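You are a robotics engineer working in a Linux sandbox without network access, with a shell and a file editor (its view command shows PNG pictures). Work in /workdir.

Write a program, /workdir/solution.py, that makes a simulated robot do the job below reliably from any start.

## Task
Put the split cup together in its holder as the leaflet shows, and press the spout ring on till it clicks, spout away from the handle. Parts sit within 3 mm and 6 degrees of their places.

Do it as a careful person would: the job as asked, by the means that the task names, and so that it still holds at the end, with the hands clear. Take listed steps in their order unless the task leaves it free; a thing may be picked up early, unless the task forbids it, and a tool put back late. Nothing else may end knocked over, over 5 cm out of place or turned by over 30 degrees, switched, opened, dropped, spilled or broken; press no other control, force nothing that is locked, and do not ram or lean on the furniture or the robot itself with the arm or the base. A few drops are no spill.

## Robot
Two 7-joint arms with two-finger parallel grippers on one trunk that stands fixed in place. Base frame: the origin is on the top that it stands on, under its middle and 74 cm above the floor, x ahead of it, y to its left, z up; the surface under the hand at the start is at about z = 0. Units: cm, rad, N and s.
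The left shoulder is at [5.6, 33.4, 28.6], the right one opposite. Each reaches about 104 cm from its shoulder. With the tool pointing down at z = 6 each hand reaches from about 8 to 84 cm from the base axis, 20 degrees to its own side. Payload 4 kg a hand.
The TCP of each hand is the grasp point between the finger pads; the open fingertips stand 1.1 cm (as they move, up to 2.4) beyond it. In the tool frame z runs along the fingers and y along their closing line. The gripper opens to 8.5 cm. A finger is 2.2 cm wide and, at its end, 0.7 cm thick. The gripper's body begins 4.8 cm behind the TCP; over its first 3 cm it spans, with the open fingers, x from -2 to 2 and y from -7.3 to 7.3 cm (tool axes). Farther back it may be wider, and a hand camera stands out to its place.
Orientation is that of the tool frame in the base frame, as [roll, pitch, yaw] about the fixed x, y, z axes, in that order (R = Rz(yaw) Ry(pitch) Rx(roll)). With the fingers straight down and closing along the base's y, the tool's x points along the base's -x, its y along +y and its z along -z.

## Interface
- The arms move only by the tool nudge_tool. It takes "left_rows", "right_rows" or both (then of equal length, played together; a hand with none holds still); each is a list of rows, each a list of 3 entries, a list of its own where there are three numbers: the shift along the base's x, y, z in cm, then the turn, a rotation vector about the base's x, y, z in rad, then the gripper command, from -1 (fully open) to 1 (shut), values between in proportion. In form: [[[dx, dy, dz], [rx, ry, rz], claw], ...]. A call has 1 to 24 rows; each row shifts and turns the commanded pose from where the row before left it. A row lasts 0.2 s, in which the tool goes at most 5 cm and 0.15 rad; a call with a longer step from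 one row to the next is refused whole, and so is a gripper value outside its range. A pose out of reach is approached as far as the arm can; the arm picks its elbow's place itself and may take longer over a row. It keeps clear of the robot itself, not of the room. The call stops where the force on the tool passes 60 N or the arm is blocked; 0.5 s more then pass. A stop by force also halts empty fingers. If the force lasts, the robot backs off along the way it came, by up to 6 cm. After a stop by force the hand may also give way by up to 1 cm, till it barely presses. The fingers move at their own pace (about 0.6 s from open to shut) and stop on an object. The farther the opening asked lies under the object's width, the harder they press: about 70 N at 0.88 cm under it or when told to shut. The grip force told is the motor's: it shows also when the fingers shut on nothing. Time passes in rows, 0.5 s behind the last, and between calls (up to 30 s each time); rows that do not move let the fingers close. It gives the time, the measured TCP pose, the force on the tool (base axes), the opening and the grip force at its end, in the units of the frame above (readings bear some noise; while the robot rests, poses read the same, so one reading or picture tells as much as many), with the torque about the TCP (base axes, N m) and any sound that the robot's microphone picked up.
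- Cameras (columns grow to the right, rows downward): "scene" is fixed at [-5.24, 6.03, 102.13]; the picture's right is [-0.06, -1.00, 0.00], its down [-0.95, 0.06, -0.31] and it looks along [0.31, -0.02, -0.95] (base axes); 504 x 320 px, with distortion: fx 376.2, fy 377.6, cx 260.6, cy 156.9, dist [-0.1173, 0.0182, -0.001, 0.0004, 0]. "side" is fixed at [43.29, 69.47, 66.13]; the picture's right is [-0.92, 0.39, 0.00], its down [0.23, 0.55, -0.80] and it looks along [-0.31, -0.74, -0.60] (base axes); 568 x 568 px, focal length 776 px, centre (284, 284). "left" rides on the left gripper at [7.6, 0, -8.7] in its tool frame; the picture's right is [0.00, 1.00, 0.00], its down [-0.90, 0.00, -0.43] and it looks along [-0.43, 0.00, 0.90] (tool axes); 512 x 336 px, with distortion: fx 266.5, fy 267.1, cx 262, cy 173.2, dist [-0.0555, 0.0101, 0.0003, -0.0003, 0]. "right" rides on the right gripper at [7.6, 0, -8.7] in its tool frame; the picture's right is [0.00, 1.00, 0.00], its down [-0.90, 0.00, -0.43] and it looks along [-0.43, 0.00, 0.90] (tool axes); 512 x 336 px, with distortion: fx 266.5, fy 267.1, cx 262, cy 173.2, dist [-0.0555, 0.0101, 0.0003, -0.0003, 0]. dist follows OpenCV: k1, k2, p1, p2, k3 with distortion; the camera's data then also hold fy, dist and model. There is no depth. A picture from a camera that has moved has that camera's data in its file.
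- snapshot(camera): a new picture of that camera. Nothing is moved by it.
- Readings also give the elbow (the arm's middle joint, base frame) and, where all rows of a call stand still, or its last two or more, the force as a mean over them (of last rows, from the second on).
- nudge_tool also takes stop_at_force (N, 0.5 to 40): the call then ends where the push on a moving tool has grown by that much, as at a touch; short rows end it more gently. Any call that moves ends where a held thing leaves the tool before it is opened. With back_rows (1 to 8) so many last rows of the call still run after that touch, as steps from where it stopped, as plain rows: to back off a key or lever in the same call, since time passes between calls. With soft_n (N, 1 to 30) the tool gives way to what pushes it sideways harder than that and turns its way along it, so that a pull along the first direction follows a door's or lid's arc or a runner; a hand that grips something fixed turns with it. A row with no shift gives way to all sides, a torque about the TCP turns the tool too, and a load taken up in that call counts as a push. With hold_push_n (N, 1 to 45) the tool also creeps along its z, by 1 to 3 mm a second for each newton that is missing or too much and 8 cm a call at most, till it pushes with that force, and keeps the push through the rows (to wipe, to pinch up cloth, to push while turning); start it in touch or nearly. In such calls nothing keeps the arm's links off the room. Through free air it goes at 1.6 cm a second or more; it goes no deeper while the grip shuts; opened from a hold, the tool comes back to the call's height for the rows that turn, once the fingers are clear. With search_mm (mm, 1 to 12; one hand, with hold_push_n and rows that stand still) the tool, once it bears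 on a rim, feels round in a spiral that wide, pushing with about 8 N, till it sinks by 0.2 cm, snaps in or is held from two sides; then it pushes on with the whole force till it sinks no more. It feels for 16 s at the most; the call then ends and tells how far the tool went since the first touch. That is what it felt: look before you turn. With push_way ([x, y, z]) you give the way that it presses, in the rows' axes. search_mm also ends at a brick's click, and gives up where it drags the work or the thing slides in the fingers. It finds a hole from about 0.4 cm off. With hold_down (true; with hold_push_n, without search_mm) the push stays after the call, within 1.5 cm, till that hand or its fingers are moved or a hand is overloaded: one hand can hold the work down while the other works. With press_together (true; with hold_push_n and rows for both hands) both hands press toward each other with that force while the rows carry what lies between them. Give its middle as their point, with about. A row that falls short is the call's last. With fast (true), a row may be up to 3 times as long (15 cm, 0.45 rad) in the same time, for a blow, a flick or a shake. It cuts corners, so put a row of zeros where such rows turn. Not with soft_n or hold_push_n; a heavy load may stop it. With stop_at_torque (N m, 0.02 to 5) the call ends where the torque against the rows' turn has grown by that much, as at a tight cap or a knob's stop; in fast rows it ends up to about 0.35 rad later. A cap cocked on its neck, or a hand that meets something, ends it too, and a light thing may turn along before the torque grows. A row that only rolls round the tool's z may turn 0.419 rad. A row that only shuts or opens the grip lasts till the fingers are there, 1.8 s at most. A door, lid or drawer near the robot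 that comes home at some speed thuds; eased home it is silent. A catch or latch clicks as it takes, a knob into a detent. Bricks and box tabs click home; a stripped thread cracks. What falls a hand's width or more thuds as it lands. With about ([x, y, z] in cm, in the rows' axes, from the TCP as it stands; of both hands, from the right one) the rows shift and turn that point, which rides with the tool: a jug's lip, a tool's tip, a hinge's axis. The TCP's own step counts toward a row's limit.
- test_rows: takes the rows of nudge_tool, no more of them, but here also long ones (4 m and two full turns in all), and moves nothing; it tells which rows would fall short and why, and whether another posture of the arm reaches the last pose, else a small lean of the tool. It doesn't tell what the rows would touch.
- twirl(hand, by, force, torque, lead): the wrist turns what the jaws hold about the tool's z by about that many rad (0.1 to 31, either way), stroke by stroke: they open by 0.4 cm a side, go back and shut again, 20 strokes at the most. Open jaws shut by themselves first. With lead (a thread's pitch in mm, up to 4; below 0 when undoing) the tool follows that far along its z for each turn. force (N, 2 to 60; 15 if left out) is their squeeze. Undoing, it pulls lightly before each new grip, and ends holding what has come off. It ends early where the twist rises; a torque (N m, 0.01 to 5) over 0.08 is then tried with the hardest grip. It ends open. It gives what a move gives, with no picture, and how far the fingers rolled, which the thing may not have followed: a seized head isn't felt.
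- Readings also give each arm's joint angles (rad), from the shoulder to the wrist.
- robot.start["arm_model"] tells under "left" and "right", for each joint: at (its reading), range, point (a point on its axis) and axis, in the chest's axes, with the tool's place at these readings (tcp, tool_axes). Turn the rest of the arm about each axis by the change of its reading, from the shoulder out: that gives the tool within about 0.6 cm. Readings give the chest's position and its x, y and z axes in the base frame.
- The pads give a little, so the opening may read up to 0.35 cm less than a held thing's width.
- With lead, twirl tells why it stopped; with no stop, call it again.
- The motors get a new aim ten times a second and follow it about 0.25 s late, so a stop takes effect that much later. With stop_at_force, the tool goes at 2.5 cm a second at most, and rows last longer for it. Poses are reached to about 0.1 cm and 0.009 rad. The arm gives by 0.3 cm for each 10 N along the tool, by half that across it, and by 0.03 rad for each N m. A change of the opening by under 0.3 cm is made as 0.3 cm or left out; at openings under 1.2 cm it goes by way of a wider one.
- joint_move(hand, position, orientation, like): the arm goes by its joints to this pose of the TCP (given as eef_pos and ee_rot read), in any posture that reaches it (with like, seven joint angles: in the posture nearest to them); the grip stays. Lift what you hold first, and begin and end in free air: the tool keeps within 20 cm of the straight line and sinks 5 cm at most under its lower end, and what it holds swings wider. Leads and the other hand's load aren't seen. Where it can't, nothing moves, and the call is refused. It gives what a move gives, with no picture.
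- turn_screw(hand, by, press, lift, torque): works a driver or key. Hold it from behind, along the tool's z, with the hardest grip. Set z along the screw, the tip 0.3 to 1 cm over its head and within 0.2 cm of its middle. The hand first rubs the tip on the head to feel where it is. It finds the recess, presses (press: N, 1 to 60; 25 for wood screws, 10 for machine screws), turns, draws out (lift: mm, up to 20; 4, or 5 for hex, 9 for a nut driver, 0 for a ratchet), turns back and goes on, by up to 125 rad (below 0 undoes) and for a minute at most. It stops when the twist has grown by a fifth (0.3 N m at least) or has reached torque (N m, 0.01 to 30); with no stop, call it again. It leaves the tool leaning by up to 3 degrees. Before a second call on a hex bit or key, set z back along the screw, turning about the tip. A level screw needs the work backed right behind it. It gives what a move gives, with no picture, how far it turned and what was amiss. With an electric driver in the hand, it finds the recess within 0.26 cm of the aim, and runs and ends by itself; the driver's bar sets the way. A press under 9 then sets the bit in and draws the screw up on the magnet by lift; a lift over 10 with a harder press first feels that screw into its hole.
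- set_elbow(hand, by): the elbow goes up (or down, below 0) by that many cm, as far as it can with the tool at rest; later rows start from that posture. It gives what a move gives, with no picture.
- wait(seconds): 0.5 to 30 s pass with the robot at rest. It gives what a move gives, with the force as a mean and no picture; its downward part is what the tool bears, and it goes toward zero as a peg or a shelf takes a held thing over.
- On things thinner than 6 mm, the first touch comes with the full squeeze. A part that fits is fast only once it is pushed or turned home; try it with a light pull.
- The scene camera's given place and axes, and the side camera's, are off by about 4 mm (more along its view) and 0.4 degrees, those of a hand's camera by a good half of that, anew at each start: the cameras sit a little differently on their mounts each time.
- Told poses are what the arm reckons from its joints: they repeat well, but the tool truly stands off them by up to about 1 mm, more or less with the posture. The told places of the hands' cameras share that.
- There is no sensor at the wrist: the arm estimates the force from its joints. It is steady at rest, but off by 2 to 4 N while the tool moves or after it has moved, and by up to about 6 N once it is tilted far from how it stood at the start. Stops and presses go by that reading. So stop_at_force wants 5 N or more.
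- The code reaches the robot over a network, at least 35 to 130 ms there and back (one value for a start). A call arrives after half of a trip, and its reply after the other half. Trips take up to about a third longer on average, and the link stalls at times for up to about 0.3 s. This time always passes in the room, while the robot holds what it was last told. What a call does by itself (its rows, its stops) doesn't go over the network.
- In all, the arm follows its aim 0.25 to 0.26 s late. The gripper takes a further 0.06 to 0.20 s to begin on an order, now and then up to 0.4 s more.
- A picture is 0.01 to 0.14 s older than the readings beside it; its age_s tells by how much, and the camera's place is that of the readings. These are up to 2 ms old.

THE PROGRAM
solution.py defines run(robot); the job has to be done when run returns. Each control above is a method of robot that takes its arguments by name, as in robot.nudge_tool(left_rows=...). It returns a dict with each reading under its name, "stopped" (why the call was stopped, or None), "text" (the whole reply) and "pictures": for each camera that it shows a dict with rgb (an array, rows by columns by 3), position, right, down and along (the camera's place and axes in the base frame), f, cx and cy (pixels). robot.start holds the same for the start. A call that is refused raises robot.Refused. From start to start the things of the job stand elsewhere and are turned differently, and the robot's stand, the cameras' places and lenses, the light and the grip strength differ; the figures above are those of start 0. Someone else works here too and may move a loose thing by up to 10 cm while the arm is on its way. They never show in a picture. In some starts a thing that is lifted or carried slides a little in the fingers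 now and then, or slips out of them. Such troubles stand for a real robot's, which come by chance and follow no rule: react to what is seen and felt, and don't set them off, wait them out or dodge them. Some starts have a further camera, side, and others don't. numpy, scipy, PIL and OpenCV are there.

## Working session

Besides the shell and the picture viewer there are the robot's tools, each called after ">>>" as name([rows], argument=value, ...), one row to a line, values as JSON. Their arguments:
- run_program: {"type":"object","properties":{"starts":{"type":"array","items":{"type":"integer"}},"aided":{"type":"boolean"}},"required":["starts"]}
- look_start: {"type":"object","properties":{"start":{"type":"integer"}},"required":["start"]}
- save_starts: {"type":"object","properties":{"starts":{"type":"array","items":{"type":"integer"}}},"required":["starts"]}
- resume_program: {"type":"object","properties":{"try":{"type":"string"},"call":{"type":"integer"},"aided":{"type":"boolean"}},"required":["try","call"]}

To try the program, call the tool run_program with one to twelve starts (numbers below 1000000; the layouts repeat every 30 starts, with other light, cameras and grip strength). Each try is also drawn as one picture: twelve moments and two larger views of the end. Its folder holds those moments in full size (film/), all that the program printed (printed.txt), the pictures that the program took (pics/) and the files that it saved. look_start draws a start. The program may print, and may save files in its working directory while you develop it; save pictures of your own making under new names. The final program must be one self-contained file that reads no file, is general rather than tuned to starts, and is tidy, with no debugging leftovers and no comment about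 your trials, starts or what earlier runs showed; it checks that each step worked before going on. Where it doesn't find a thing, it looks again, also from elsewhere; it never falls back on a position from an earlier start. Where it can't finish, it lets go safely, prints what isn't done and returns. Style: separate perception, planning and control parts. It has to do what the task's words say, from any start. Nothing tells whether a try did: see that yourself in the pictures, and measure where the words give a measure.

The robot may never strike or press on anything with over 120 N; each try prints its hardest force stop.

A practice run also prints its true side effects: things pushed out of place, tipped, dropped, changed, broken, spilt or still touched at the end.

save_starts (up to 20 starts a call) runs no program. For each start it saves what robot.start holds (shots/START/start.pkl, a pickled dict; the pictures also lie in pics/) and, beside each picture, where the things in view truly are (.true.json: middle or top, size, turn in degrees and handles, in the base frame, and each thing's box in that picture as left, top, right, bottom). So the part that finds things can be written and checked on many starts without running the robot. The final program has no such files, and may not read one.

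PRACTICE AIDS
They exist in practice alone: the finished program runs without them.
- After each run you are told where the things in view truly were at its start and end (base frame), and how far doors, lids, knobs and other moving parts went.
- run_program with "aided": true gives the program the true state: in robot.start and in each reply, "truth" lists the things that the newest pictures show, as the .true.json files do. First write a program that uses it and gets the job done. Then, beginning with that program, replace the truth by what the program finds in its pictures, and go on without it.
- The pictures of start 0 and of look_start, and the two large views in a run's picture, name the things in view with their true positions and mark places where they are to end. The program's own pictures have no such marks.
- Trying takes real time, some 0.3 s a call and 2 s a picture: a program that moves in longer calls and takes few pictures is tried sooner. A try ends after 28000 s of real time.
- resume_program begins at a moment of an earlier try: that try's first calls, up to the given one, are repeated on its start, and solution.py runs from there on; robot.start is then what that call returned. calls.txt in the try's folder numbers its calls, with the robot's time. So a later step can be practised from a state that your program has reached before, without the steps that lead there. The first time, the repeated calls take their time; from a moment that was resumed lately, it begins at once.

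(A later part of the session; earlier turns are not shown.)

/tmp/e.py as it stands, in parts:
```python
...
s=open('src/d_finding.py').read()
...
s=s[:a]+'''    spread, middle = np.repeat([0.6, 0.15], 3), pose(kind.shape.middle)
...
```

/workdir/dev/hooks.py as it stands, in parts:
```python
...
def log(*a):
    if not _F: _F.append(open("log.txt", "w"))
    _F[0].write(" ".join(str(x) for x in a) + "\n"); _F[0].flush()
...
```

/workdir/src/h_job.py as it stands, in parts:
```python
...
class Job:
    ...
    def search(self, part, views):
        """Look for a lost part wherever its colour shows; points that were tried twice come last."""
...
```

View /workdir/runs/034_start328/film.png

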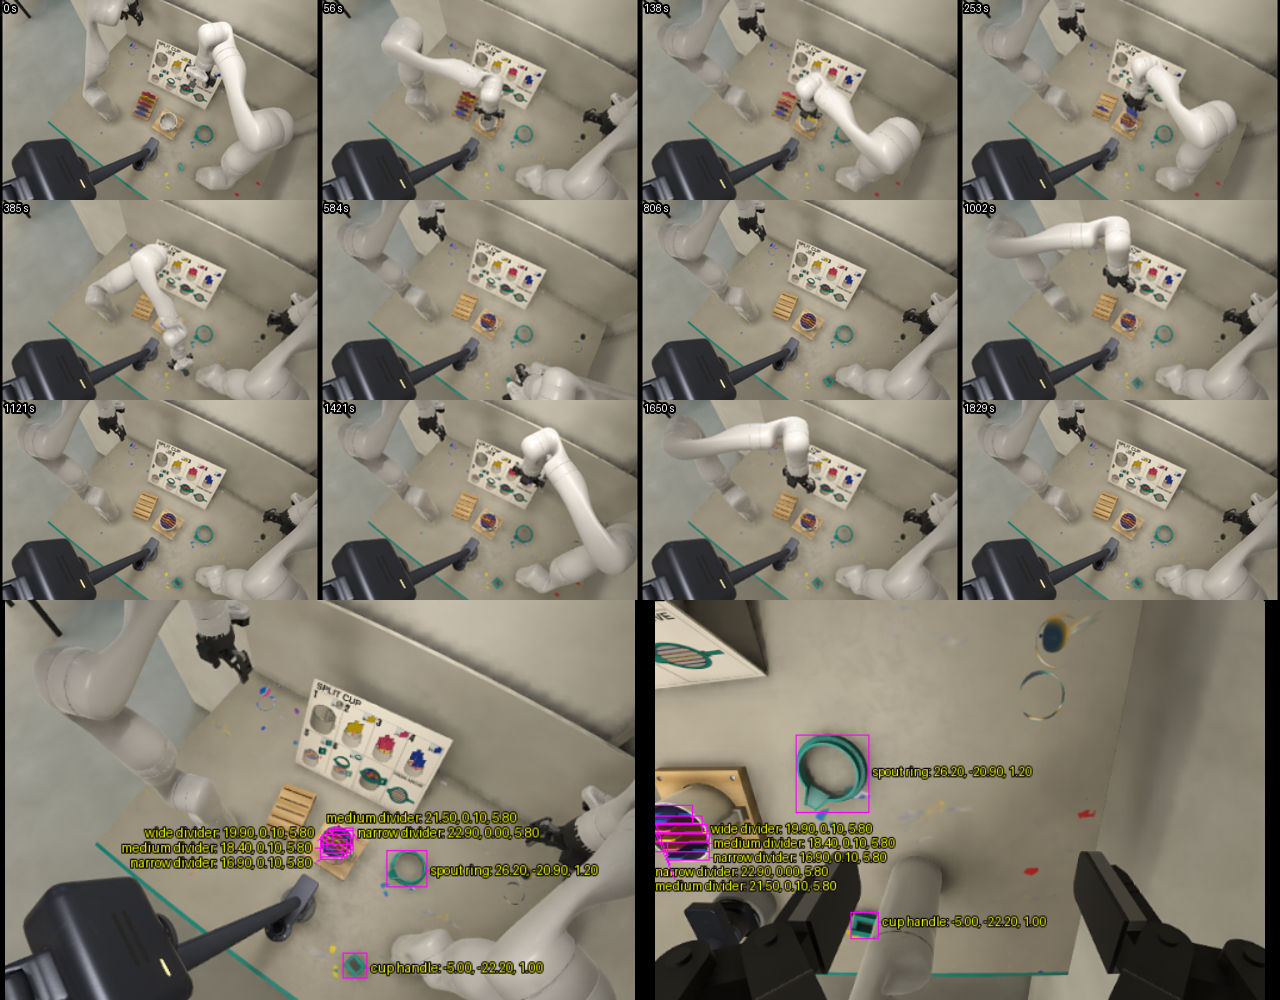

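```bash
cd /workdir; grep -n -A14 "^PLAN left -" runs/034_start328/log.txt | grep -v -E "snapshot|FOLLOW" | cut -c1-330 | head -60; grep -n -B3 "handle slipped" runs/034_start328/log.txt | cut -c1-300
```

```text
331:PLAN left -10.41 handle [  -0.61  -25.48    2.25  -18.05 -118.94  116.81] grip 0.0 0.0 0.0 tilt 0.45 0.45 to [-11.9 -17.2   2.2]
332-   #312 t504.4 left n1 d[0. 0. 0.] g1.00  -> [35.0, 41.95, 38.01] [-3.141, 0.002, 0.0] F[-1.1, -1.1, 2.3] T[0.08, -0.25, -0.2] w0.0 q[-0.5, -0.0, -0.2, 1.6, -0.0, 1.5, 0.3] e[5, 33, 71] 
333-   #313 test left hand would fall short: row 12, 13, 14, 15, 16 (row 12: the arm would meet the robot's body; short by 3.9 cm and 0.14 rad; another posture of the arm reaches the last pose)
334-   #314 test left hand would fall short: row 12, 13, 14, 15, 16, 17, 18 (row 12: joint 6 at its end (1 is at the shoulder); short by 4.1 cm and 0.157 rad; another posture of the arm reaches the last pose)
335-   #315 test left hand would fall short: row 13, 14 (row 13: the arm would meet the robot's body; short by 3.9 cm and 0.157 rad; another posture of the arm reaches the last pose)
336-   #317 t510.7 left n24 d[-40.09 -66.93 -11.52] g1.00  -> [-5.13, -24.94, 26.45] [3.14, 0.433, -3.016] F[2.3, -0.8, 2.5] T[0.11, 0.22, -0.13] w0.0 q[1.7, 1.0, -0.8, 0.7, 1.0, 1.9, 0.9] e[1, -2, 52] 
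337-   #318 t512.2 left n4 d[ -1.67  -2.79 -10.36] g1.00  -> [-6.76, -27.72, 16.07] [3.142, 0.452, -3.14] F[1.8, 0.0, 2.9] T[-0.11, 0.34, -0.05] w0.0 q[1.7, 1.1, -0.8, 0.8, 1.1, 1.7, 0.9] e[0, -4, 47] 
340-   #320 t515.9 left n7 d[ 2.94 -0.36 -6.02] g1.00 {'stop_at_force': 12} -> [-3.79, -28.09, 10.04] [3.105, 0.452, -3.108] F[1.1, -0.3, 1.7] T[-0.15, 0.29, 0.05] w0.0 q[1.7, 1.2, -0.8, 0.8, 1.1, 1.7, 0.8] e[3, -6, 44] 
343-   #322 t518.2 left n4 d[ 1.43  0.39 -3.04] g1.00 {'stop_at_force': 12} -> [-2.35, -27.67, 7.07] [-3.124, 0.444, -3.129] F[-0.4, -1.9, 2.3] T[0.16, -0.03, 0.29] w0.0 q[1.6, 1.2, -0.8, 1.0, 1.1, 1.5, 0.8] e[5, -6, 45] 
344-   #323 t520.0 left n20 d[ 0.  0. -2.] g1.00 {'stop_at_force': 6} -> [-2.41, -27.7, 7.01] [-3.124, 0.444, -3.131] F[-0.3, -2.8, 4.1] T[0.31, 0.08, 0.34] w0.0 q[1.6, 1.2, -0.8, 1.0, 1.1, 1.5, 0.8] e[5, -6, 45] ["stopped in row 6 (left hand): the force on the tool changed by as much as was asked; the commanded pose now lies on
345-   #324 t525.5 left n24 d[-8.21  8.25  0.  ] g1.00 {'hold_push_n': 7, 'push_way': [0, 0, -1]} -> [-10.5, -19.56, 3.95] [-3.124, 0.444, -3.129] F[2.6, -2.5, 1.7] T[0.16, 0.39, 0.04] w0.0 q[1.7, 1.2, -0.8, 1.2, 1.1, 1.5, 0.5] e[1, -5, 46] 
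--
445:PLAN left -9.97 handle [ -1.55 -29.84   2.16 -88.95  14.15 -13.74] grip 0.0 0.0 0.0 tilt 0.45 0.45 to [-13.8 -20.1   2.2]
446-   #428 t682.6 left n1 d[0. 0. 0.] g1.00  -> [35.02, 41.98, 37.98] [-3.138, 0.0, 0.0] F[0.5, -3.1, 1.2] T[0.45, -0.23, -0.17] w0.0 q[-0.4, -0.0, -0.1, 1.6, 0.0, 1.5, 0.3] e[5, 33, 71] 
447-   #430 t688.2 left n24 d[-33.55 -56.97   0.  ] g1.00  -> [1.41, -14.91, 37.96] [3.138, 0.377, -3.032] F[1.6, 0.8, 1.5] T[-0.2, 0.39, -0.01] w0.0 q[1.5, 0.6, -0.9, 1.0, 0.8, 1.9, 0.9] e[9, 9, 63] 
448-   #431 t691.2 left n11 d[ -6.99 -11.87 -21.21] g1.00  -> [-5.56, -26.72, 16.68] [3.137, 0.45, 2.618] F[0.5, -2.9, 2.5] T[0.39, 0.31, 0.11] w0.0 q[1.6, 0.9, -0.9, 1.2, 1.1, 1.4, 1.1] e[6, -1, 54] 
451-   #433 t694.7 left n7 d[ 2.46 -1.4  -5.88] g1.00 {'stop_at_force': 12} -> [-3.14, -28.11, 10.86] [-3.137, 0.454, 2.623] F[0.2, -1.3, 3.5] T[0.1, 0.27, 0.0] w0.0 q[1.6, 1.0, -0.8, 1.3, 1.2, 1.3, 1.1] e[7, -3, 51] 
454-   #435 t697.0 left n4 d[ 1.31 -0.8  -3.14] g1.00 {'stop_at_force': 12} -> [-1.8, -28.9, 7.7] [3.142, 0.445, 2.621] F[-0.1, -1.0, 3.5] T[0.17, 0.2, -0.03] w0.0 q[1.5, 1.1, -0.8, 1.3, 1.2, 1.3, 1.1] e[8, -4, 49] 
455-   #436 t697.9 left n1 d[ 0.05 -0.11  0.05] g1.00  -> [-1.76, -28.98, 7.83] [-3.14, 0.445, 2.621] F[0.6, -1.3, 1.8] T[0.16, 0.25, -0.05] w0.0 q[1.5, 1.1, -0.8, 1.3, 1.2, 1.3, 1.1] e[8, -4, 50] 
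456-   #437 t701.2 left n20 d[ 0.  0. -2.] g1.00 {'stop_at_force': 6} -> [-1.78, -29.12, 7.01] [-3.14, 0.445, 2.621] F[1.2, -1.6, 2.6] T[0.11, 0.27, 0.06] w0.0 q[1.5, 1.1, -0.8, 1.3, 1.2, 1.3, 1.1] e[8, -4, 49] ["stopped in row 14 (left hand): the force on the tool changed by as much as was asked; the commanded pose now lies on 
457-   #438 t706.7 left n24 d[-10.04   5.84   0.  ] g1.00 {'hold_push_n': 7, 'push_way': [0, 0, -1]} -> [-11.87, -23.32, 4.12] [-3.14, 0.445, 2.62] F[1.2, -4.0, 2.6] T[0.52, 0.24, 0.32] w0.0 q[1.7, 1.1, -0.8, 1.3, 1.2, 1.3, 0.9] e[1, -4, 48] 
458-   #439 t708.7 left n7 d[-2.93  1.7   0.  ] g1.00 {'hold_push_n': 7, 'push_way': [0, 0, -1]} -> [-14.73, -21.6, 3.25] [-3.14, 0.445, 2.621] F[2.3, -2.3, 3.6] T[0.4, 0.39, 0.02] w0.0 q[1.7, 1.2, -0.9, 1.3, 1.3, 1.4, 0.8] e[0, -5, 45] 
459-   #440 t711.4 left n10 d[0. 0. 8.] g1.00  -> [-14.74, -21.63, 11.26] [-3.14, 0.445, 2.62] F[1.2, -2.8, 0.1] T[0.19, 0.09, 0.32] w0.0 q[1.7, 1.1, -1.0, 1.3, 1.2, 1.5, 0.9] e[1, -3, 49] 
--
548:PLAN left -9.62 handle [ -0.29 -24.72   0.88  78.27  67.12 -86.26] grip 0.0 0.0 0.0 tilt 0.45 0.45 to [-11.6 -16.4   0.9]
549-   #533 t860.3 left n1 d[0. 0. 0.] g1.00  -> [34.97, 41.94, 38.02] [-3.14, 0.004, 0.0] F[-0.1, -3.1, -1.2] T[0.34, -0.26, -0.19] w0.0 q[-0.5, -0.0, -0.2, 1.6, 0.0, 1.5, 0.3] e[5, 33, 71] 
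550-   #534 test left hand would fall short: row 12, 13, 14, 15 (row 12: the arm would meet the robot's body; short by 0.5 cm and 0.017 rad; another posture of the arm reaches the last pose)
551-   #535 test left hand would fall short: row 12, 13, 14, 15, 16, 17, 18 (row 12: joint 6 at its end (1 is at the shoulder); short by 1.0 cm and 0.035 rad; another posture of the arm reaches the last pose)
552-   #537 t867.1 left n24 d[-39.69 -64.31  -5.76] g1.00  -> [-4.52, -22.38, 32.3] [3.138, 0.424, -3.014] F[-0.4, -0.2, 0.8] T[-0.29, 0.03, 0.02] w0.0 q[1.8, 0.9, -0.7, 0.7, 0.9, 2.0, 0.9] e[1, 1, 56] 
553-   #538 t869.6 left n6 d[ -1.65  -2.68 -18.21] g1.00  -> [-6.23, -24.97, 14.15] [3.141, 0.451, -3.136] F[0.2, -0.8, 1.4] T[-0.07, -0.1, 0.1] w0.0 q[1.7, 1.1, -0.9, 1.0, 1.1, 1.7, 0.7] e[3, -4, 48] 
556-   #540 t873.3 left n7 d[ 2.83 -0.07 -5.86] g1.00 {'stop_at_force': 12} -> [-3.39, -25.0, 8.16] [-3.142, 0.449, -3.138] F[1.2, -0.9, 3.1] T[0.05, 0.27, 0.06] w0.0 q[1.6, 1.1, -0.8, 1.1, 1.1, 1.6, 0.7] e[5, -5, 47] 
559-   #542 t875.6 left n4 d[ 1.51  0.06 -3.17] g1.00 {'stop_at_force': 12} -> [-1.86, -25.06, 5.0] [-3.142, 0.449, -3.138] F[-1.6, -2.2, 2.6] T[0.18, -0.05, 0.22] w0.0 q[1.6, 1.2, -0.8, 1.1, 1.1, 1.5, 0.7] e[6, -6, 45] 
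560-   #543 t876.4 left n1 d[-0.15  0.02  0.04] g1.00  -> [-2.02, -25.01, 5.03] [-3.142, 0.449, -3.138] F[1.5, -3.4, 3.2] T[0.41, 0.28, 0.28] w0.0 q[1.6, 1.2, -0.8, 1.1, 1.1, 1.5, 0.7] e[6, -6, 45] 
561-   #544 t878.7 left n20 d[ 0.  0. -2.] g1.00 {'stop_at_force': 6} -> [-2.09, -25.03, 4.8] [-3.142, 0.449, -3.138] F[2.5, -1.3, 2.8] T[-0.02, 0.34, 0.1] w0.0 q[1.6, 1.2, -0.8, 1.1, 1.1, 1.5, 0.7] e[6, -6, 45] ["stopped in row 8 (left hand): the force on the tool changed by as much as was asked; the commanded pose now lies on 
562-   #545 t884.1 left n24 d[-8.21  8.22  0.  ] g1.00 {'hold_push_n': 7, 'push_way': [0, 0, -1]} -> [-10.16, -16.84, 3.66] [-3.142, 0.449, -3.138] F[1.8, -2.3, 3.3] T[0.12, 0.17, 0.18] w0.0 q[1.7, 1.1, -0.8, 1.3, 1.1, 1.5, 0.4] e[1, -5, 47] 
260-   #238 t389.2 left n1 d[0. 0. 0.] g1.00  -> [2.48, -19.86, 4.5] [-3.136, -0.398, -2.204] F[-0.3, 0.2, 0.4] T[-0.06, -0.19, -0.22] w1.51 q[1.1, 0.8, -0.6, 1.9, 0.5, 0.2, 0.2] e[20, 6, 58] 
261-GRIP [ 0.04  0.05 -0.05  0.27 -0.09  0.17] 1.51 [-0.3  0.2  0.4]
262-   #239 t392.4 left n13 d[ 0.  0. 10.] g1.00  -> [2.56, -19.85, 14.51] [-3.134, -0.398, -2.204] F[-1.9, -0.1, -1.2] T[-0.04, -0.36, -0.23] w0.0 q[1.0, 0.7, -0.8, 1.8, 0.4, 0.5, 0.3] e[21, 12, 62] ['heard: thud', 'stopped in row 13 (left hand): the held thing left the tool; the commanded pose is 
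263:TROUBLE the handle slipped out of the fingers
```

```bash
cd /workdir; grep -n -E "^AIM|^TROUBLE|snapshot|^PLAN" runs/034_start309/log.txt | sed -n '/PLAN.*handle/,$p' | cut -c1-230 | head -24; grep -h "^AIM" runs/034*/log.txt | awk '{ if ($0 ~ /-7\.[0-9]/) print }' | sed 's/.*\] \[\([^]]*\)\] \[\([^]]*\)\] \(.*\)$/\1 | \2/' | awk '{printf "%s ", $3} END {print ""}'
```

```text
231:PLAN left 0.0 handle [ 22.31  -8.15  -0.03  -0.01  -0.   -81.42] grip 1.45 4.0 0.0 tilt 0.0 0.0 to [25.  -2.3  5.2]
234:   #210 snapshot {'camera': 'left'} pic 42
237:   #212 snapshot {'camera': 'left'} pic 43
244:   #218 snapshot {'camera': 'left'} pic 44
245:AIM [   0.02   -8.     12.      0.69   -6.39 -179.36] x [ 0.016  0.003 -0.039  0.    -0.     0.     0.493 -0.026  0.497  0.004  0.07  -0.012] [1.   0.   0.85] [112   0  82] 0.7 0
247:   #220 snapshot {'camera': 'left'} pic 45
248:AIM [ -0.05  -7.42   9.6   -0.21   0.43 179.86] x [-0.015  0.015 -0.016  0.     0.    -0.     0.015  0.017 -0.025 -0.     0.003  0.004] [1.   1.   0.84] [112   8  81] 0 0
250:   #222 snapshot {'camera': 'left'} pic 46
251:AIM [ -0.05  -6.93   8.94   0.9  -10.97 179.41] x [ 0.028  0.009 -0.006  0.     0.    -0.    -0.127 -0.034  0.53  -0.011 -0.126  0.001] [1.   1.   0.82] [111   7  92] 0.7 0
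260:   #229 snapshot {'camera': 'left'} pic 47
261:AIM [  -0.03   -7.17    8.21    0.03    1.25 -179.91] x [ 0.038  0.02  -0.014  0.    -0.     0.    -0.028 -0.01  -0.308  0.001 -0.014  0.002] [1.   0.   0.35] [96  0 39] 0 -0.25
270:   #236 snapshot {'camera': 'left'} pic 48
271:AIM [   0.09   -7.48    8.15   -0.52    1.05 -179.66] x [ 0.042  0.005 -0.003 -0.     0.    -0.     0.081 -0.001 -0.055 -0.003 -0.012 -0.003] [0.98 0.   0.35] [92  0 41] 0 -0.25
280:   #243 snapshot {'camera': 'left'} pic 49
281:AIM [ -0.05  -7.49   8.21  -0.05   0.09 179.95] x [ 0.017  0.051  0.002 -0.    -0.     0.    -0.009  0.012 -0.023  0.001 -0.006  0.002] [1.   0.   0.35] [84  0 40] 0 -0.25
290:   #250 snapshot {'camera': 'left'} pic 50
291:AIM [ -0.04  -7.45   8.2    0.     0.06 179.21] x [ 0.035  0.009 -0.007  0.     0.    -0.    -0.016 -0.004  0.026 -0.001 -0.011  0.013] [1.   0.   0.31] [84  0 36] 0 -0.25
292:TROUBLE the handle is not seen in the fingers
305:   #267 snapshot {'camera': 'right'} pic 51
307:   #270 snapshot {'camera': 'right'} pic 52
312:   #277 snapshot {'camera': 'left'} pic 53
314:   #280 snapshot {'camera': 'left'} pic 54
319:   #284 snapshot {'camera': 'scene'} pic 55
323:   #288 snapshot {'camera': 'left'} pic 56
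0.93 0.91 0.82 0.97 0.98 0.9 0.78 0.83 0.93 0.83 0.81 0.9 0.84 0.35 0.35 0.35 0.31 0.93 0.83 0.81 0.7 0.7 0.67 0.91 1. 0.75 0.99 1. 0.95 0.93 0.96 0.89 0.92 0.95 0.9 0.83 0.85 0.89 
```

```bash
cd /workdir; sed -n 240,304p runs/034_start309/log.txt | cut -c1-250 | grep -v snapshot | sed 's/ q\[.*\] e\[[^]]*\]//' | head -48; ls runs/034_start309/pics | grep png | sed -n 45,56p; cat dev/mont.py
```

```text
   #214 t322.5 left n1 d[0. 0. 0.] g1.00  -> [23.07, -8.12, 4.29] [-3.138, -0.001, 0.157] F[-0.3, -0.4, 2.4] T[0.27, -0.24, 0.4] w1.52 
GRIP [-0.02 -0.01  0.01  0.22  0.06 -0.2 ] 1.52 [-0.3 -0.4  2.4]
   #215 t325.8 left n13 d[ 0.  0. 10.] g1.00  -> [23.06, -8.16, 14.38] [-3.138, -0.001, 0.157] F[-1.1, 0.7, -0.4] T[0.16, -0.31, 0.18] w1.52 
   #217 t329.6 left n15 d[1.89 5.09 2.46] g1.00  -> [24.97, -3.06, 16.76] [-3.138, -0.002, -1.578] F[-1.0, 0.5, 1.1] T[-0.07, -0.44, 0.08] w1.52 
AIM [   0.02   -8.     12.      0.69   -6.39 -179.36] x [ 0.016  0.003 -0.039  0.    -0.     0.     0.493 -0.026  0.497  0.004  0.07  -0.012] [1.   0.   0.85] [112   0  82] 0.7 0
   #219 t331.2 left n2 d[ 0.01  0.33 -2.41] g1.00  -> [24.91, -2.78, 14.35] [3.14, 0.067, -1.586] F[-0.1, 0.8, 1.4] T[-0.12, -0.09, 0.3] w1.52 
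AIM [ -0.05  -7.42   9.6   -0.21   0.43 179.86] x [-0.015  0.015 -0.016  0.     0.    -0.     0.015  0.017 -0.025 -0.     0.003  0.004] [1.   1.   0.84] [112   8  81] 0 0
   #221 t332.8 left n4 d[-0.02  0.02 -1.7 ] g1.00 {'stop_at_force': 8} -> [24.96, -2.82, 14.17] [3.138, 0.068, -1.587] F[-0.6, 0.2, 0.5] T[0.14, -0.13, 0.0] w1.49 ["stopped in row 3 (left hand): the
AIM [ -0.05  -6.93   8.94   0.9  -10.97 179.41] x [ 0.028  0.009 -0.006  0.     0.    -0.    -0.127 -0.034  0.53  -0.011 -0.126  0.001] [1.   1.   0.82] [111   7  92] 0.7 0
   #223 t334.2 left n1 d[ 0.02 -0.07 -0.86] g1.00  -> [24.95, -3.07, 13.61] [3.142, 0.068, -1.586] F[0.4, -1.6, 8.0] T[0.28, -0.07, 0.13] w1.49 
   #224 t335.0 left n1 d[ 0.02  0.13 -0.41] g1.00  -> [24.96, -3.14, 13.35] [3.14, 0.063, -1.586] F[-0.7, -4.0, 10.1] T[0.03, -0.03, 0.22] w1.49 
   #225 t335.9 left n1 d[ 0.01  0.2  -0.2 ] g1.00  -> [24.98, -2.99, 13.19] [3.14, 0.061, -1.586] F[-0.9, -4.3, 10.3] T[0.02, -0.04, 0.13] w1.49 
   #226 t336.7 left n1 d[-0.    0.09 -0.07] g1.00  -> [24.98, -3.0, 13.16] [3.14, 0.061, -1.586] F[-1.0, -4.9, 11.6] T[0.03, -0.05, 0.16] w1.49 
OFF [ -0.02  -7.14   7.92   0.73 -10.34 179.51]
   #227 t339.0 left n10 d[ 0.   0.  -1.2] g1.00 {'stop_at_force': 8} -> [24.97, -3.23, 12.71] [-3.14, 0.054, -1.587] F[0.4, 0.1, 2.7] T[0.03, 0.13, 0.3] w1.49 ["stopped in row 8 (left hand): the for
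ENTRY handle (0, 0) 7.24 BLOCK
   #228 t340.0 left n2 d[-0.01  0.68  0.49] g1.00 {'stop_at_force': 8} -> [24.93, -2.5, 13.19] [-3.135, -0.054, -1.579] F[-0.7, -1.3, 1.1] T[0.2, -0.25, 0.19] w1.49 
AIM [  -0.03   -7.17    8.21    0.03    1.25 -179.91] x [ 0.038  0.02  -0.014  0.    -0.     0.    -0.028 -0.01  -0.308  0.001 -0.014  0.002] [1.   0.   0.35] [96  0 39] 0 -0.25
   #230 t342.6 left n1 d[ 0.03 -0.08 -0.29] g1.00  -> [24.93, -2.64, 13.13] [-3.135, -0.053, -1.58] F[-1.7, -1.4, 5.4] T[0.23, -0.3, 0.23] w1.49 
   #231 t343.4 left n1 d[ 0.03  0.03 -0.24] g1.00  -> [24.96, -2.78, 13.03] [-3.135, -0.054, -1.581] F[-1.5, -2.1, 10.0] T[0.31, 0.04, 0.32] w1.49 
   #232 t344.2 left n1 d[ 0.    0.15 -0.16] g1.00  -> [24.98, -2.78, 13.03] [-3.136, -0.054, -1.58] F[-1.7, -3.0, 11.7] T[0.3, 0.06, 0.35] w1.49 
   #233 t345.1 left n1 d[-0.01  0.15 -0.16] g1.00  -> [24.97, -2.76, 13.04] [-3.135, -0.057, -1.579] F[-1.3, -5.7, 15.0] T[0.34, 0.0, 0.33] w1.49 
OFF [   0.01   -7.45    8.06    0.03    0.98 -179.91]
   #234 t346.7 left n10 d[ 0.   0.  -1.2] g1.00 {'stop_at_force': 8} -> [24.98, -2.8, 12.99] [-3.135, -0.052, -1.579] F[0.1, -0.6, 2.3] T[0.03, -0.09, 0.23] w1.49 ["stopped in row 5 (left hand): the
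ENTRY handle (0, 0) 7.98 BLOCK
   #235 t347.5 left n1 d[ 0.13  0.24 -0.11] g1.00 {'stop_at_force': 8} -> [25.08, -2.71, 13.08] [-3.138, -0.068, -1.578] F[-1.3, -2.1, 4.9] T[0.16, -0.28, 0.08] w1.49 
AIM [   0.09   -7.48    8.15   -0.52    1.05 -179.66] x [ 0.042  0.005 -0.003 -0.     0.    -0.     0.081 -0.001 -0.055 -0.003 -0.012 -0.003] [0.98 0.   0.35] [92  0 41] 0 -0.25
   #237 t350.0 left n1 d[ 0.04  0.16 -0.24] g1.00  -> [25.09, -2.7, 13.08] [-3.138, -0.07, -1.578] F[-2.0, -3.7, 10.0] T[0.22, -0.19, 0.14] w1.49 
   #238 t350.9 left n1 d[ 0.03  0.16 -0.24] g1.00  -> [25.11, -2.69, 13.08] [-3.14, -0.07, -1.578] F[-2.7, -4.7, 13.9] T[0.31, -0.12, 0.14] w1.49 
   #239 t351.7 left n1 d[ 0.02  0.15 -0.24] g1.00  -> [25.13, -2.69, 13.09] [-3.14, -0.071, -1.578] F[-3.8, -6.4, 20.0] T[0.44, -0.02, 0.2] w1.49 
   #240 t352.5 left n1 d[ 0.    0.15 -0.25] g1.00  -> [25.13, -2.69, 13.08] [-3.138, -0.073, -1.578] F[-2.9, -7.4, 23.7] T[0.47, -0.07, 0.17] w1.49 
OFF [   0.14   -7.48    8.15   -0.52    0.6  -179.67]
   #241 t354.1 left n10 d[ 0.   0.  -1.2] g1.00 {'stop_at_force': 8} -> [25.15, -2.74, 13.04] [-3.136, -0.067, -1.58] F[-0.5, 0.3, 2.5] T[0.11, -0.13, 0.17] w1.49 ["stopped in row 4 (left hand): the
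ENTRY handle (0.15, 0) 8.08 BLOCK
   #242 t354.9 left n1 d[-0.34  0.27 -0.21] g1.00 {'stop_at_force': 8} -> [24.9, -2.61, 13.12] [-3.133, -0.087, -1.582] F[0.7, -2.3, 4.6] T[-0.18, -0.09, 0.07] w1.49 
AIM [ -0.05  -7.49   8.21  -0.05   0.09 179.95] x [ 0.017  0.051  0.002 -0.    -0.     0.    -0.009  0.012 -0.023  0.001 -0.006  0.002] [1.   0.   0.35] [84  0 40] 0 -0.25
   #244 t357.2 left n1 d[-0.08  0.15 -0.29] g1.00  -> [24.87, -2.62, 13.12] [-3.129, -0.086, -1.583] F[1.3, -3.2, 11.0] T[-0.04, -0.05, 0.0] w1.49 
   #245 t358.0 left n1 d[-0.06  0.15 -0.29] g1.00  -> [24.85, -2.62, 13.12] [-3.125, -0.085, -1.583] F[2.0, -3.8, 17.0] T[0.09, -0.07, -0.04] w1.49 
   #246 t358.9 left n1 d[-0.05  0.15 -0.29] g1.00  -> [24.86, -2.64, 13.09] [-3.127, -0.085, -1.583] F[1.3, -5.4, 23.2] T[0.18, 0.02, 0.0] w1.49 
   #247 t359.7 left n1 d[-0.06  0.17 -0.26] g1.00  -> [24.84, -2.65, 13.08] [-3.125, -0.085, -1.585] F[2.1, -6.2, 29.0] T[0.3, 0.05, 0.06] w1.49 
OFF [ -0.07  -7.52   8.17  -0.76  -0.09 179.82]
   #248 t361.3 left n10 d[ 0.   0.  -1.2] g1.00 {'stop_at_force': 8} -> [24.84, -2.68, 13.06] [-3.124, -0.082, -1.585] F[0.1, 0.5, 2.0] T[0.03, -0.17, 0.24] w1.49 ["stopped in row 5 (left hand): the
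ENTRY handle (-0.15, 0) 8.14 BLOCK
   #249 t362.1 left n1 d[ 0.11  0.4  -0.25] g1.00 {'stop_at_force': 8} -> [24.92, -2.61, 13.13] [-3.134, -0.098, -1.583] F[-0.4, -4.1, 4.6] T[0.0, 0.0, 0.29] w1.49 
AIM [ -0.04  -7.45   8.2    0.     0.06 179.21] x [ 0.035  0.009 -0.007  0.     0.    -0.    -0.016 -0.004  0.026 -0.001 -0.011  0.013] [1.   0.   0.31] [84  0 36] 0 -0.25
TROUBLE the handle is not seen in the fingers
   #251 t366.9 left n13 d[ 0.  0. 10.] g1.00  -> [24.92, -2.26, 22.82] [-3.134, -0.091, -1.583] F[0.2, 0.3, -0.2] T[0.04, -0.09, 0.14] w1.49 
   #254 t374.7 left n16 d[ 9.66 28.42  0.  ] g1.00  -> [34.52, 26.22, 22.84] [-3.133, -0.091, 0.436] F[-0.1, -0.2, 1.5] T[-0.03, -0.19, 0.26] w1.49 
234_left.png
241_left.png
243_left.png
249_left.png
251_left.png
254_left.png
261_left.png
268_left.png
276_left.png
283_left.png
302_right.png
305_right.png
import sys
from PIL import Image, ImageDraw
def mont(files,out,cols=2,scale=1.5,rot=False):
    ims=[Image.open(f).convert('RGB') for f in files]
    w=int(max(i.width for i in ims)*scale); h=int(max(i.height for i in ims)*scale)
    W=Image.new('RGB',(w*cols,h*((len(ims)+cols-1)//cols)))
    for k,(im,f) in enumerate(zip(ims,files)):
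        im=im.resize((int(im.width*scale),int(im.height*scale)),Image.LANCZOS)
        ImageDraw.Draw(im).text((3,3),'/'.join(f.split('/')[-3:]),fill=(255,0,0))
        W.paste(im,((k%cols)*w,(k//cols)*h))
    W.save(out)
if __name__=='__main__':
    mont(sys.argv[4:],sys.argv[1],int(sys.argv[2]),float(sys.argv[3]))
```

```bash
cd /workdir; P=runs/034_start309/pics; python3 dev/mont.py v/m.png 2 1.2 $P/249_left.png $P/251_left.png $P/254_left.png $P/261_left.png $P/268_left.png $P/283_left.png
```

```text
(no output)
```

View /workdir/v/m.png

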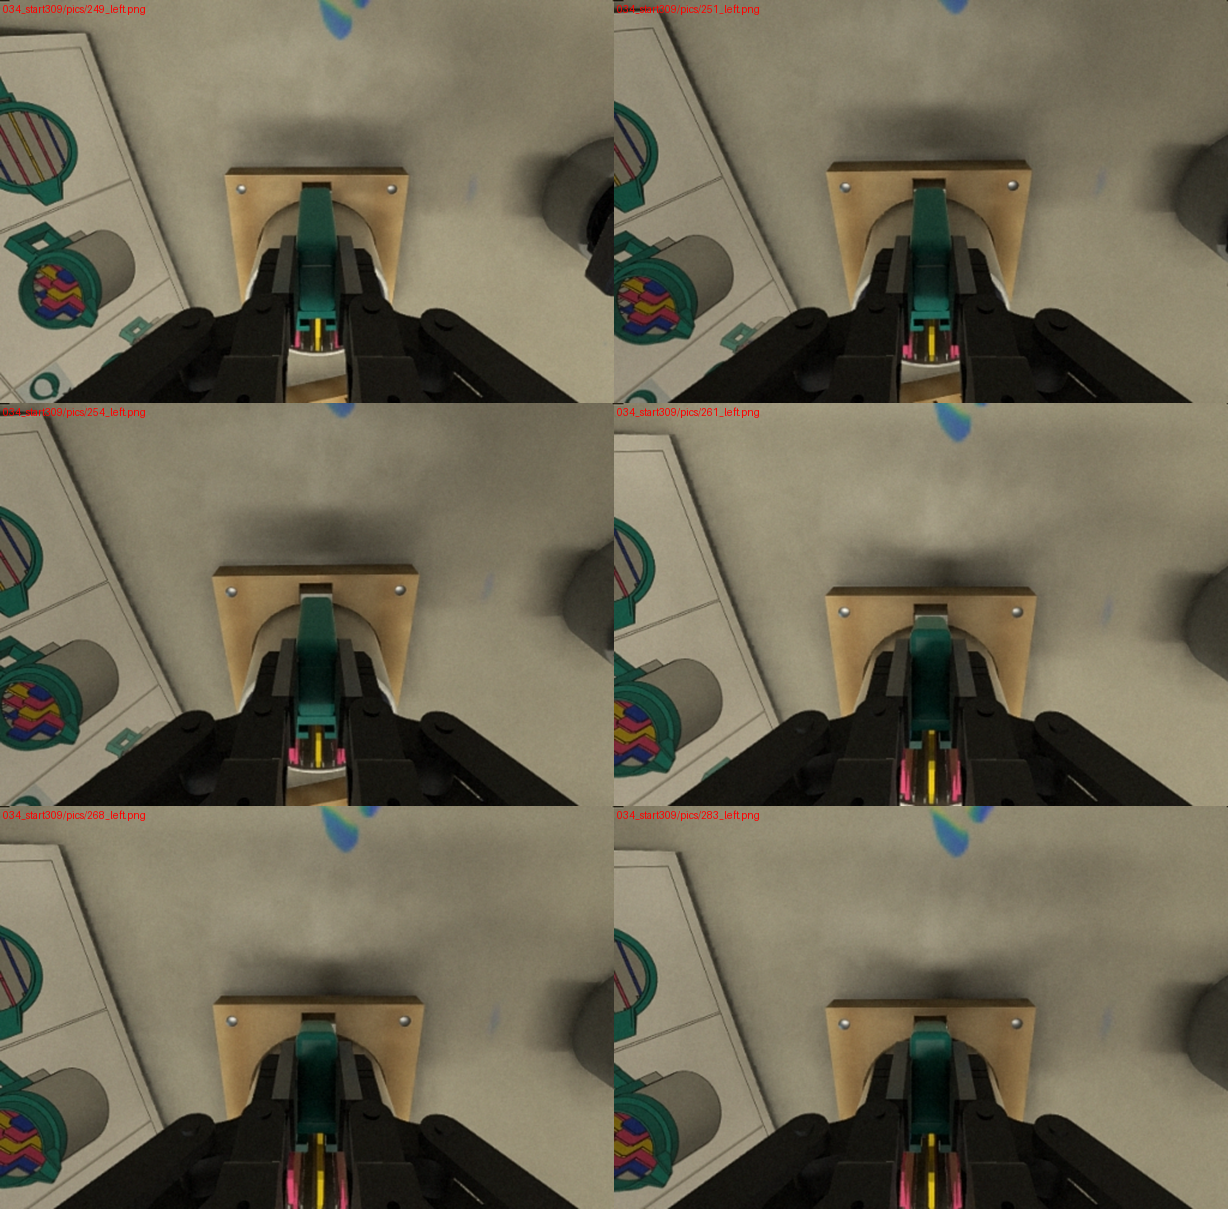

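```bash
cd /workdir; python3 - <<'EOF'
import glob,re,numpy as np,collections
S=collections.defaultdict(list); D=collections.defaultdict(list)
for f in sorted(glob.glob('runs/0[23]*/log.txt')):
    kind=None; k=0
    for l in open(f):
        if l.startswith('PLAN'): kind=re.search(r'(yellow|pink|blue|handle|ring)',l)[1]; k=0
        if l.startswith('AIM'):
            g=re.findall(r'\[([^\]]*)\]',l)
            if len(g)<4: continue
            x=np.array(g[1].split(),float); s=np.array(g[2].split(),float); k+=1
            S[kind].append((s[2],f[5:-8]))
            if k>=3 and len(x)==12: D[kind].append((np.linalg.norm(x[6:9]),np.linalg.norm(x[9:]),f[5:-8]))
for k,v in S.items():
    v.sort(); print(k,len(v),[(a,b) for a,b in v[:14]],np.percentile([a for a,_ in v],[2,5,50]))
for k,v in D.items():
    a=np.array([r[:2] for r in v]); print(k,len(v),np.percentile(a,[50,90,97],axis=0).round(3).T.tolist(),(a[:,0]>0.35).sum(),(a[:,1]>0.035).sum())
EOF
```

```text
yellow 241 [(np.float64(0.3), '032_start172'), (np.float64(0.78), '028_start140'), (np.float64(0.8), '028_start140'), (np.float64(0.81), '028_start140'), (np.float64(0.82), '028_start149'), (np.float64(0.83), '032_start172'), (np.float64(0.83), '032_start172'), (np.float64(0.84), '032_start172'), (np.float64(0.84), '032_start172'), (np.float64(0.84), '032_start172'), (np.float64(0.84), '032_start172'), (np.float64(0.84), '032_start172'), (np.float64(0.84), '032_start172'), (np.float64(0.84), '033_start140')] [0.828 0.84  0.91 ]
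pink 454 [(np.float64(0.8), '032_start164'), (np.float64(0.8), '033_start199'), (np.float64(0.82), '025_start100'), (np.float64(0.82), '032_start172'), (np.float64(0.82), '032_start172'), (np.float64(0.82), '033_start199'), (np.float64(0.83), '033_start199'), (np.float64(0.84), '032_start172'), (np.float64(0.84), '033_start143'), (np.float64(0.84), '033_start143'), (np.float64(0.84), '033_start186'), (np.float64(0.84), '033_start194'), (np.float64(0.84), '033_start203'), (np.float64(0.84), '033_start203')] [0.84 0.86 0.91]
blue 439 [(np.float64(0.76), '027_start132'), (np.float64(0.76), '028_start152'), (np.float64(0.76), '033_start188'), (np.float64(0.76), '034_start302'), (np.float64(0.77), '027_start114'), (np.float64(0.77), '028_start152'), (np.float64(0.77), '028_start164'), (np.float64(0.77), '034_start309'), (np.float64(0.78), '027_start114'), (np.float64(0.78), '032_start143'), (np.float64(0.78), '032_start164'), (np.float64(0.78), '034_start309'), (np.float64(0.79), '021_start77'), (np.float64(0.8), '021_start73')] [0.78  0.819 0.9  ]
handle 233 [(np.float64(0.22), '028_start161'), (np.float64(0.3), '027_start133'), (np.float64(0.31), '034_start309'), (np.float64(0.35), '034_start309'), (np.float64(0.35), '034_start309'), (np.float64(0.35), '034_start309'), (np.float64(0.39), '028_start161'), (np.float64(0.49), '025_start91'), (np.float64(0.5), '025_start91'), (np.float64(0.5), '028_start167'), (np.float64(0.51), '025_start91'), (np.float64(0.55), '033_start191'), (np.float64(0.57), '032_start181'), (np.float64(0.61), '033_start185')] [0.35  0.562 0.87 ]
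ring 219 [(np.float64(0.61), '034_start309'), (np.float64(0.62), '021_start88'), (np.float64(0.62), '028_start146'), (np.float64(0.62), '033_start191'), (np.float64(0.62), '034_start309'), (np.float64(0.63), '021_start77'), (np.float64(0.63), '021_start88'), (np.float64(0.63), '027_start135'), (np.float64(0.63), '028_start158'), (np.float64(0.63), '033_start185'), (np.float64(0.64), '021_start72'), (np.float64(0.64), '021_start86'), (np.float64(0.64), '025_start100'), (np.float64(0.64), '028_start146')] [0.6236 0.64   0.72  ]
yellow 89 [[0.036, 0.059, 0.072], [0.002, 0.005, 0.01]] 0 1
pink 154 [[0.039, 0.073, 0.143], [0.002, 0.005, 0.012]] 0 0
blue 146 [[0.039, 0.074, 0.135], [0.004, 0.009, 0.012]] 0 0
handle 83 [[0.047, 0.098, 0.234], [0.009, 0.019, 0.038]] 2 4
ring 73 [[0.041, 0.082, 0.126], [0.003, 0.009, 0.02]] 0 0
```

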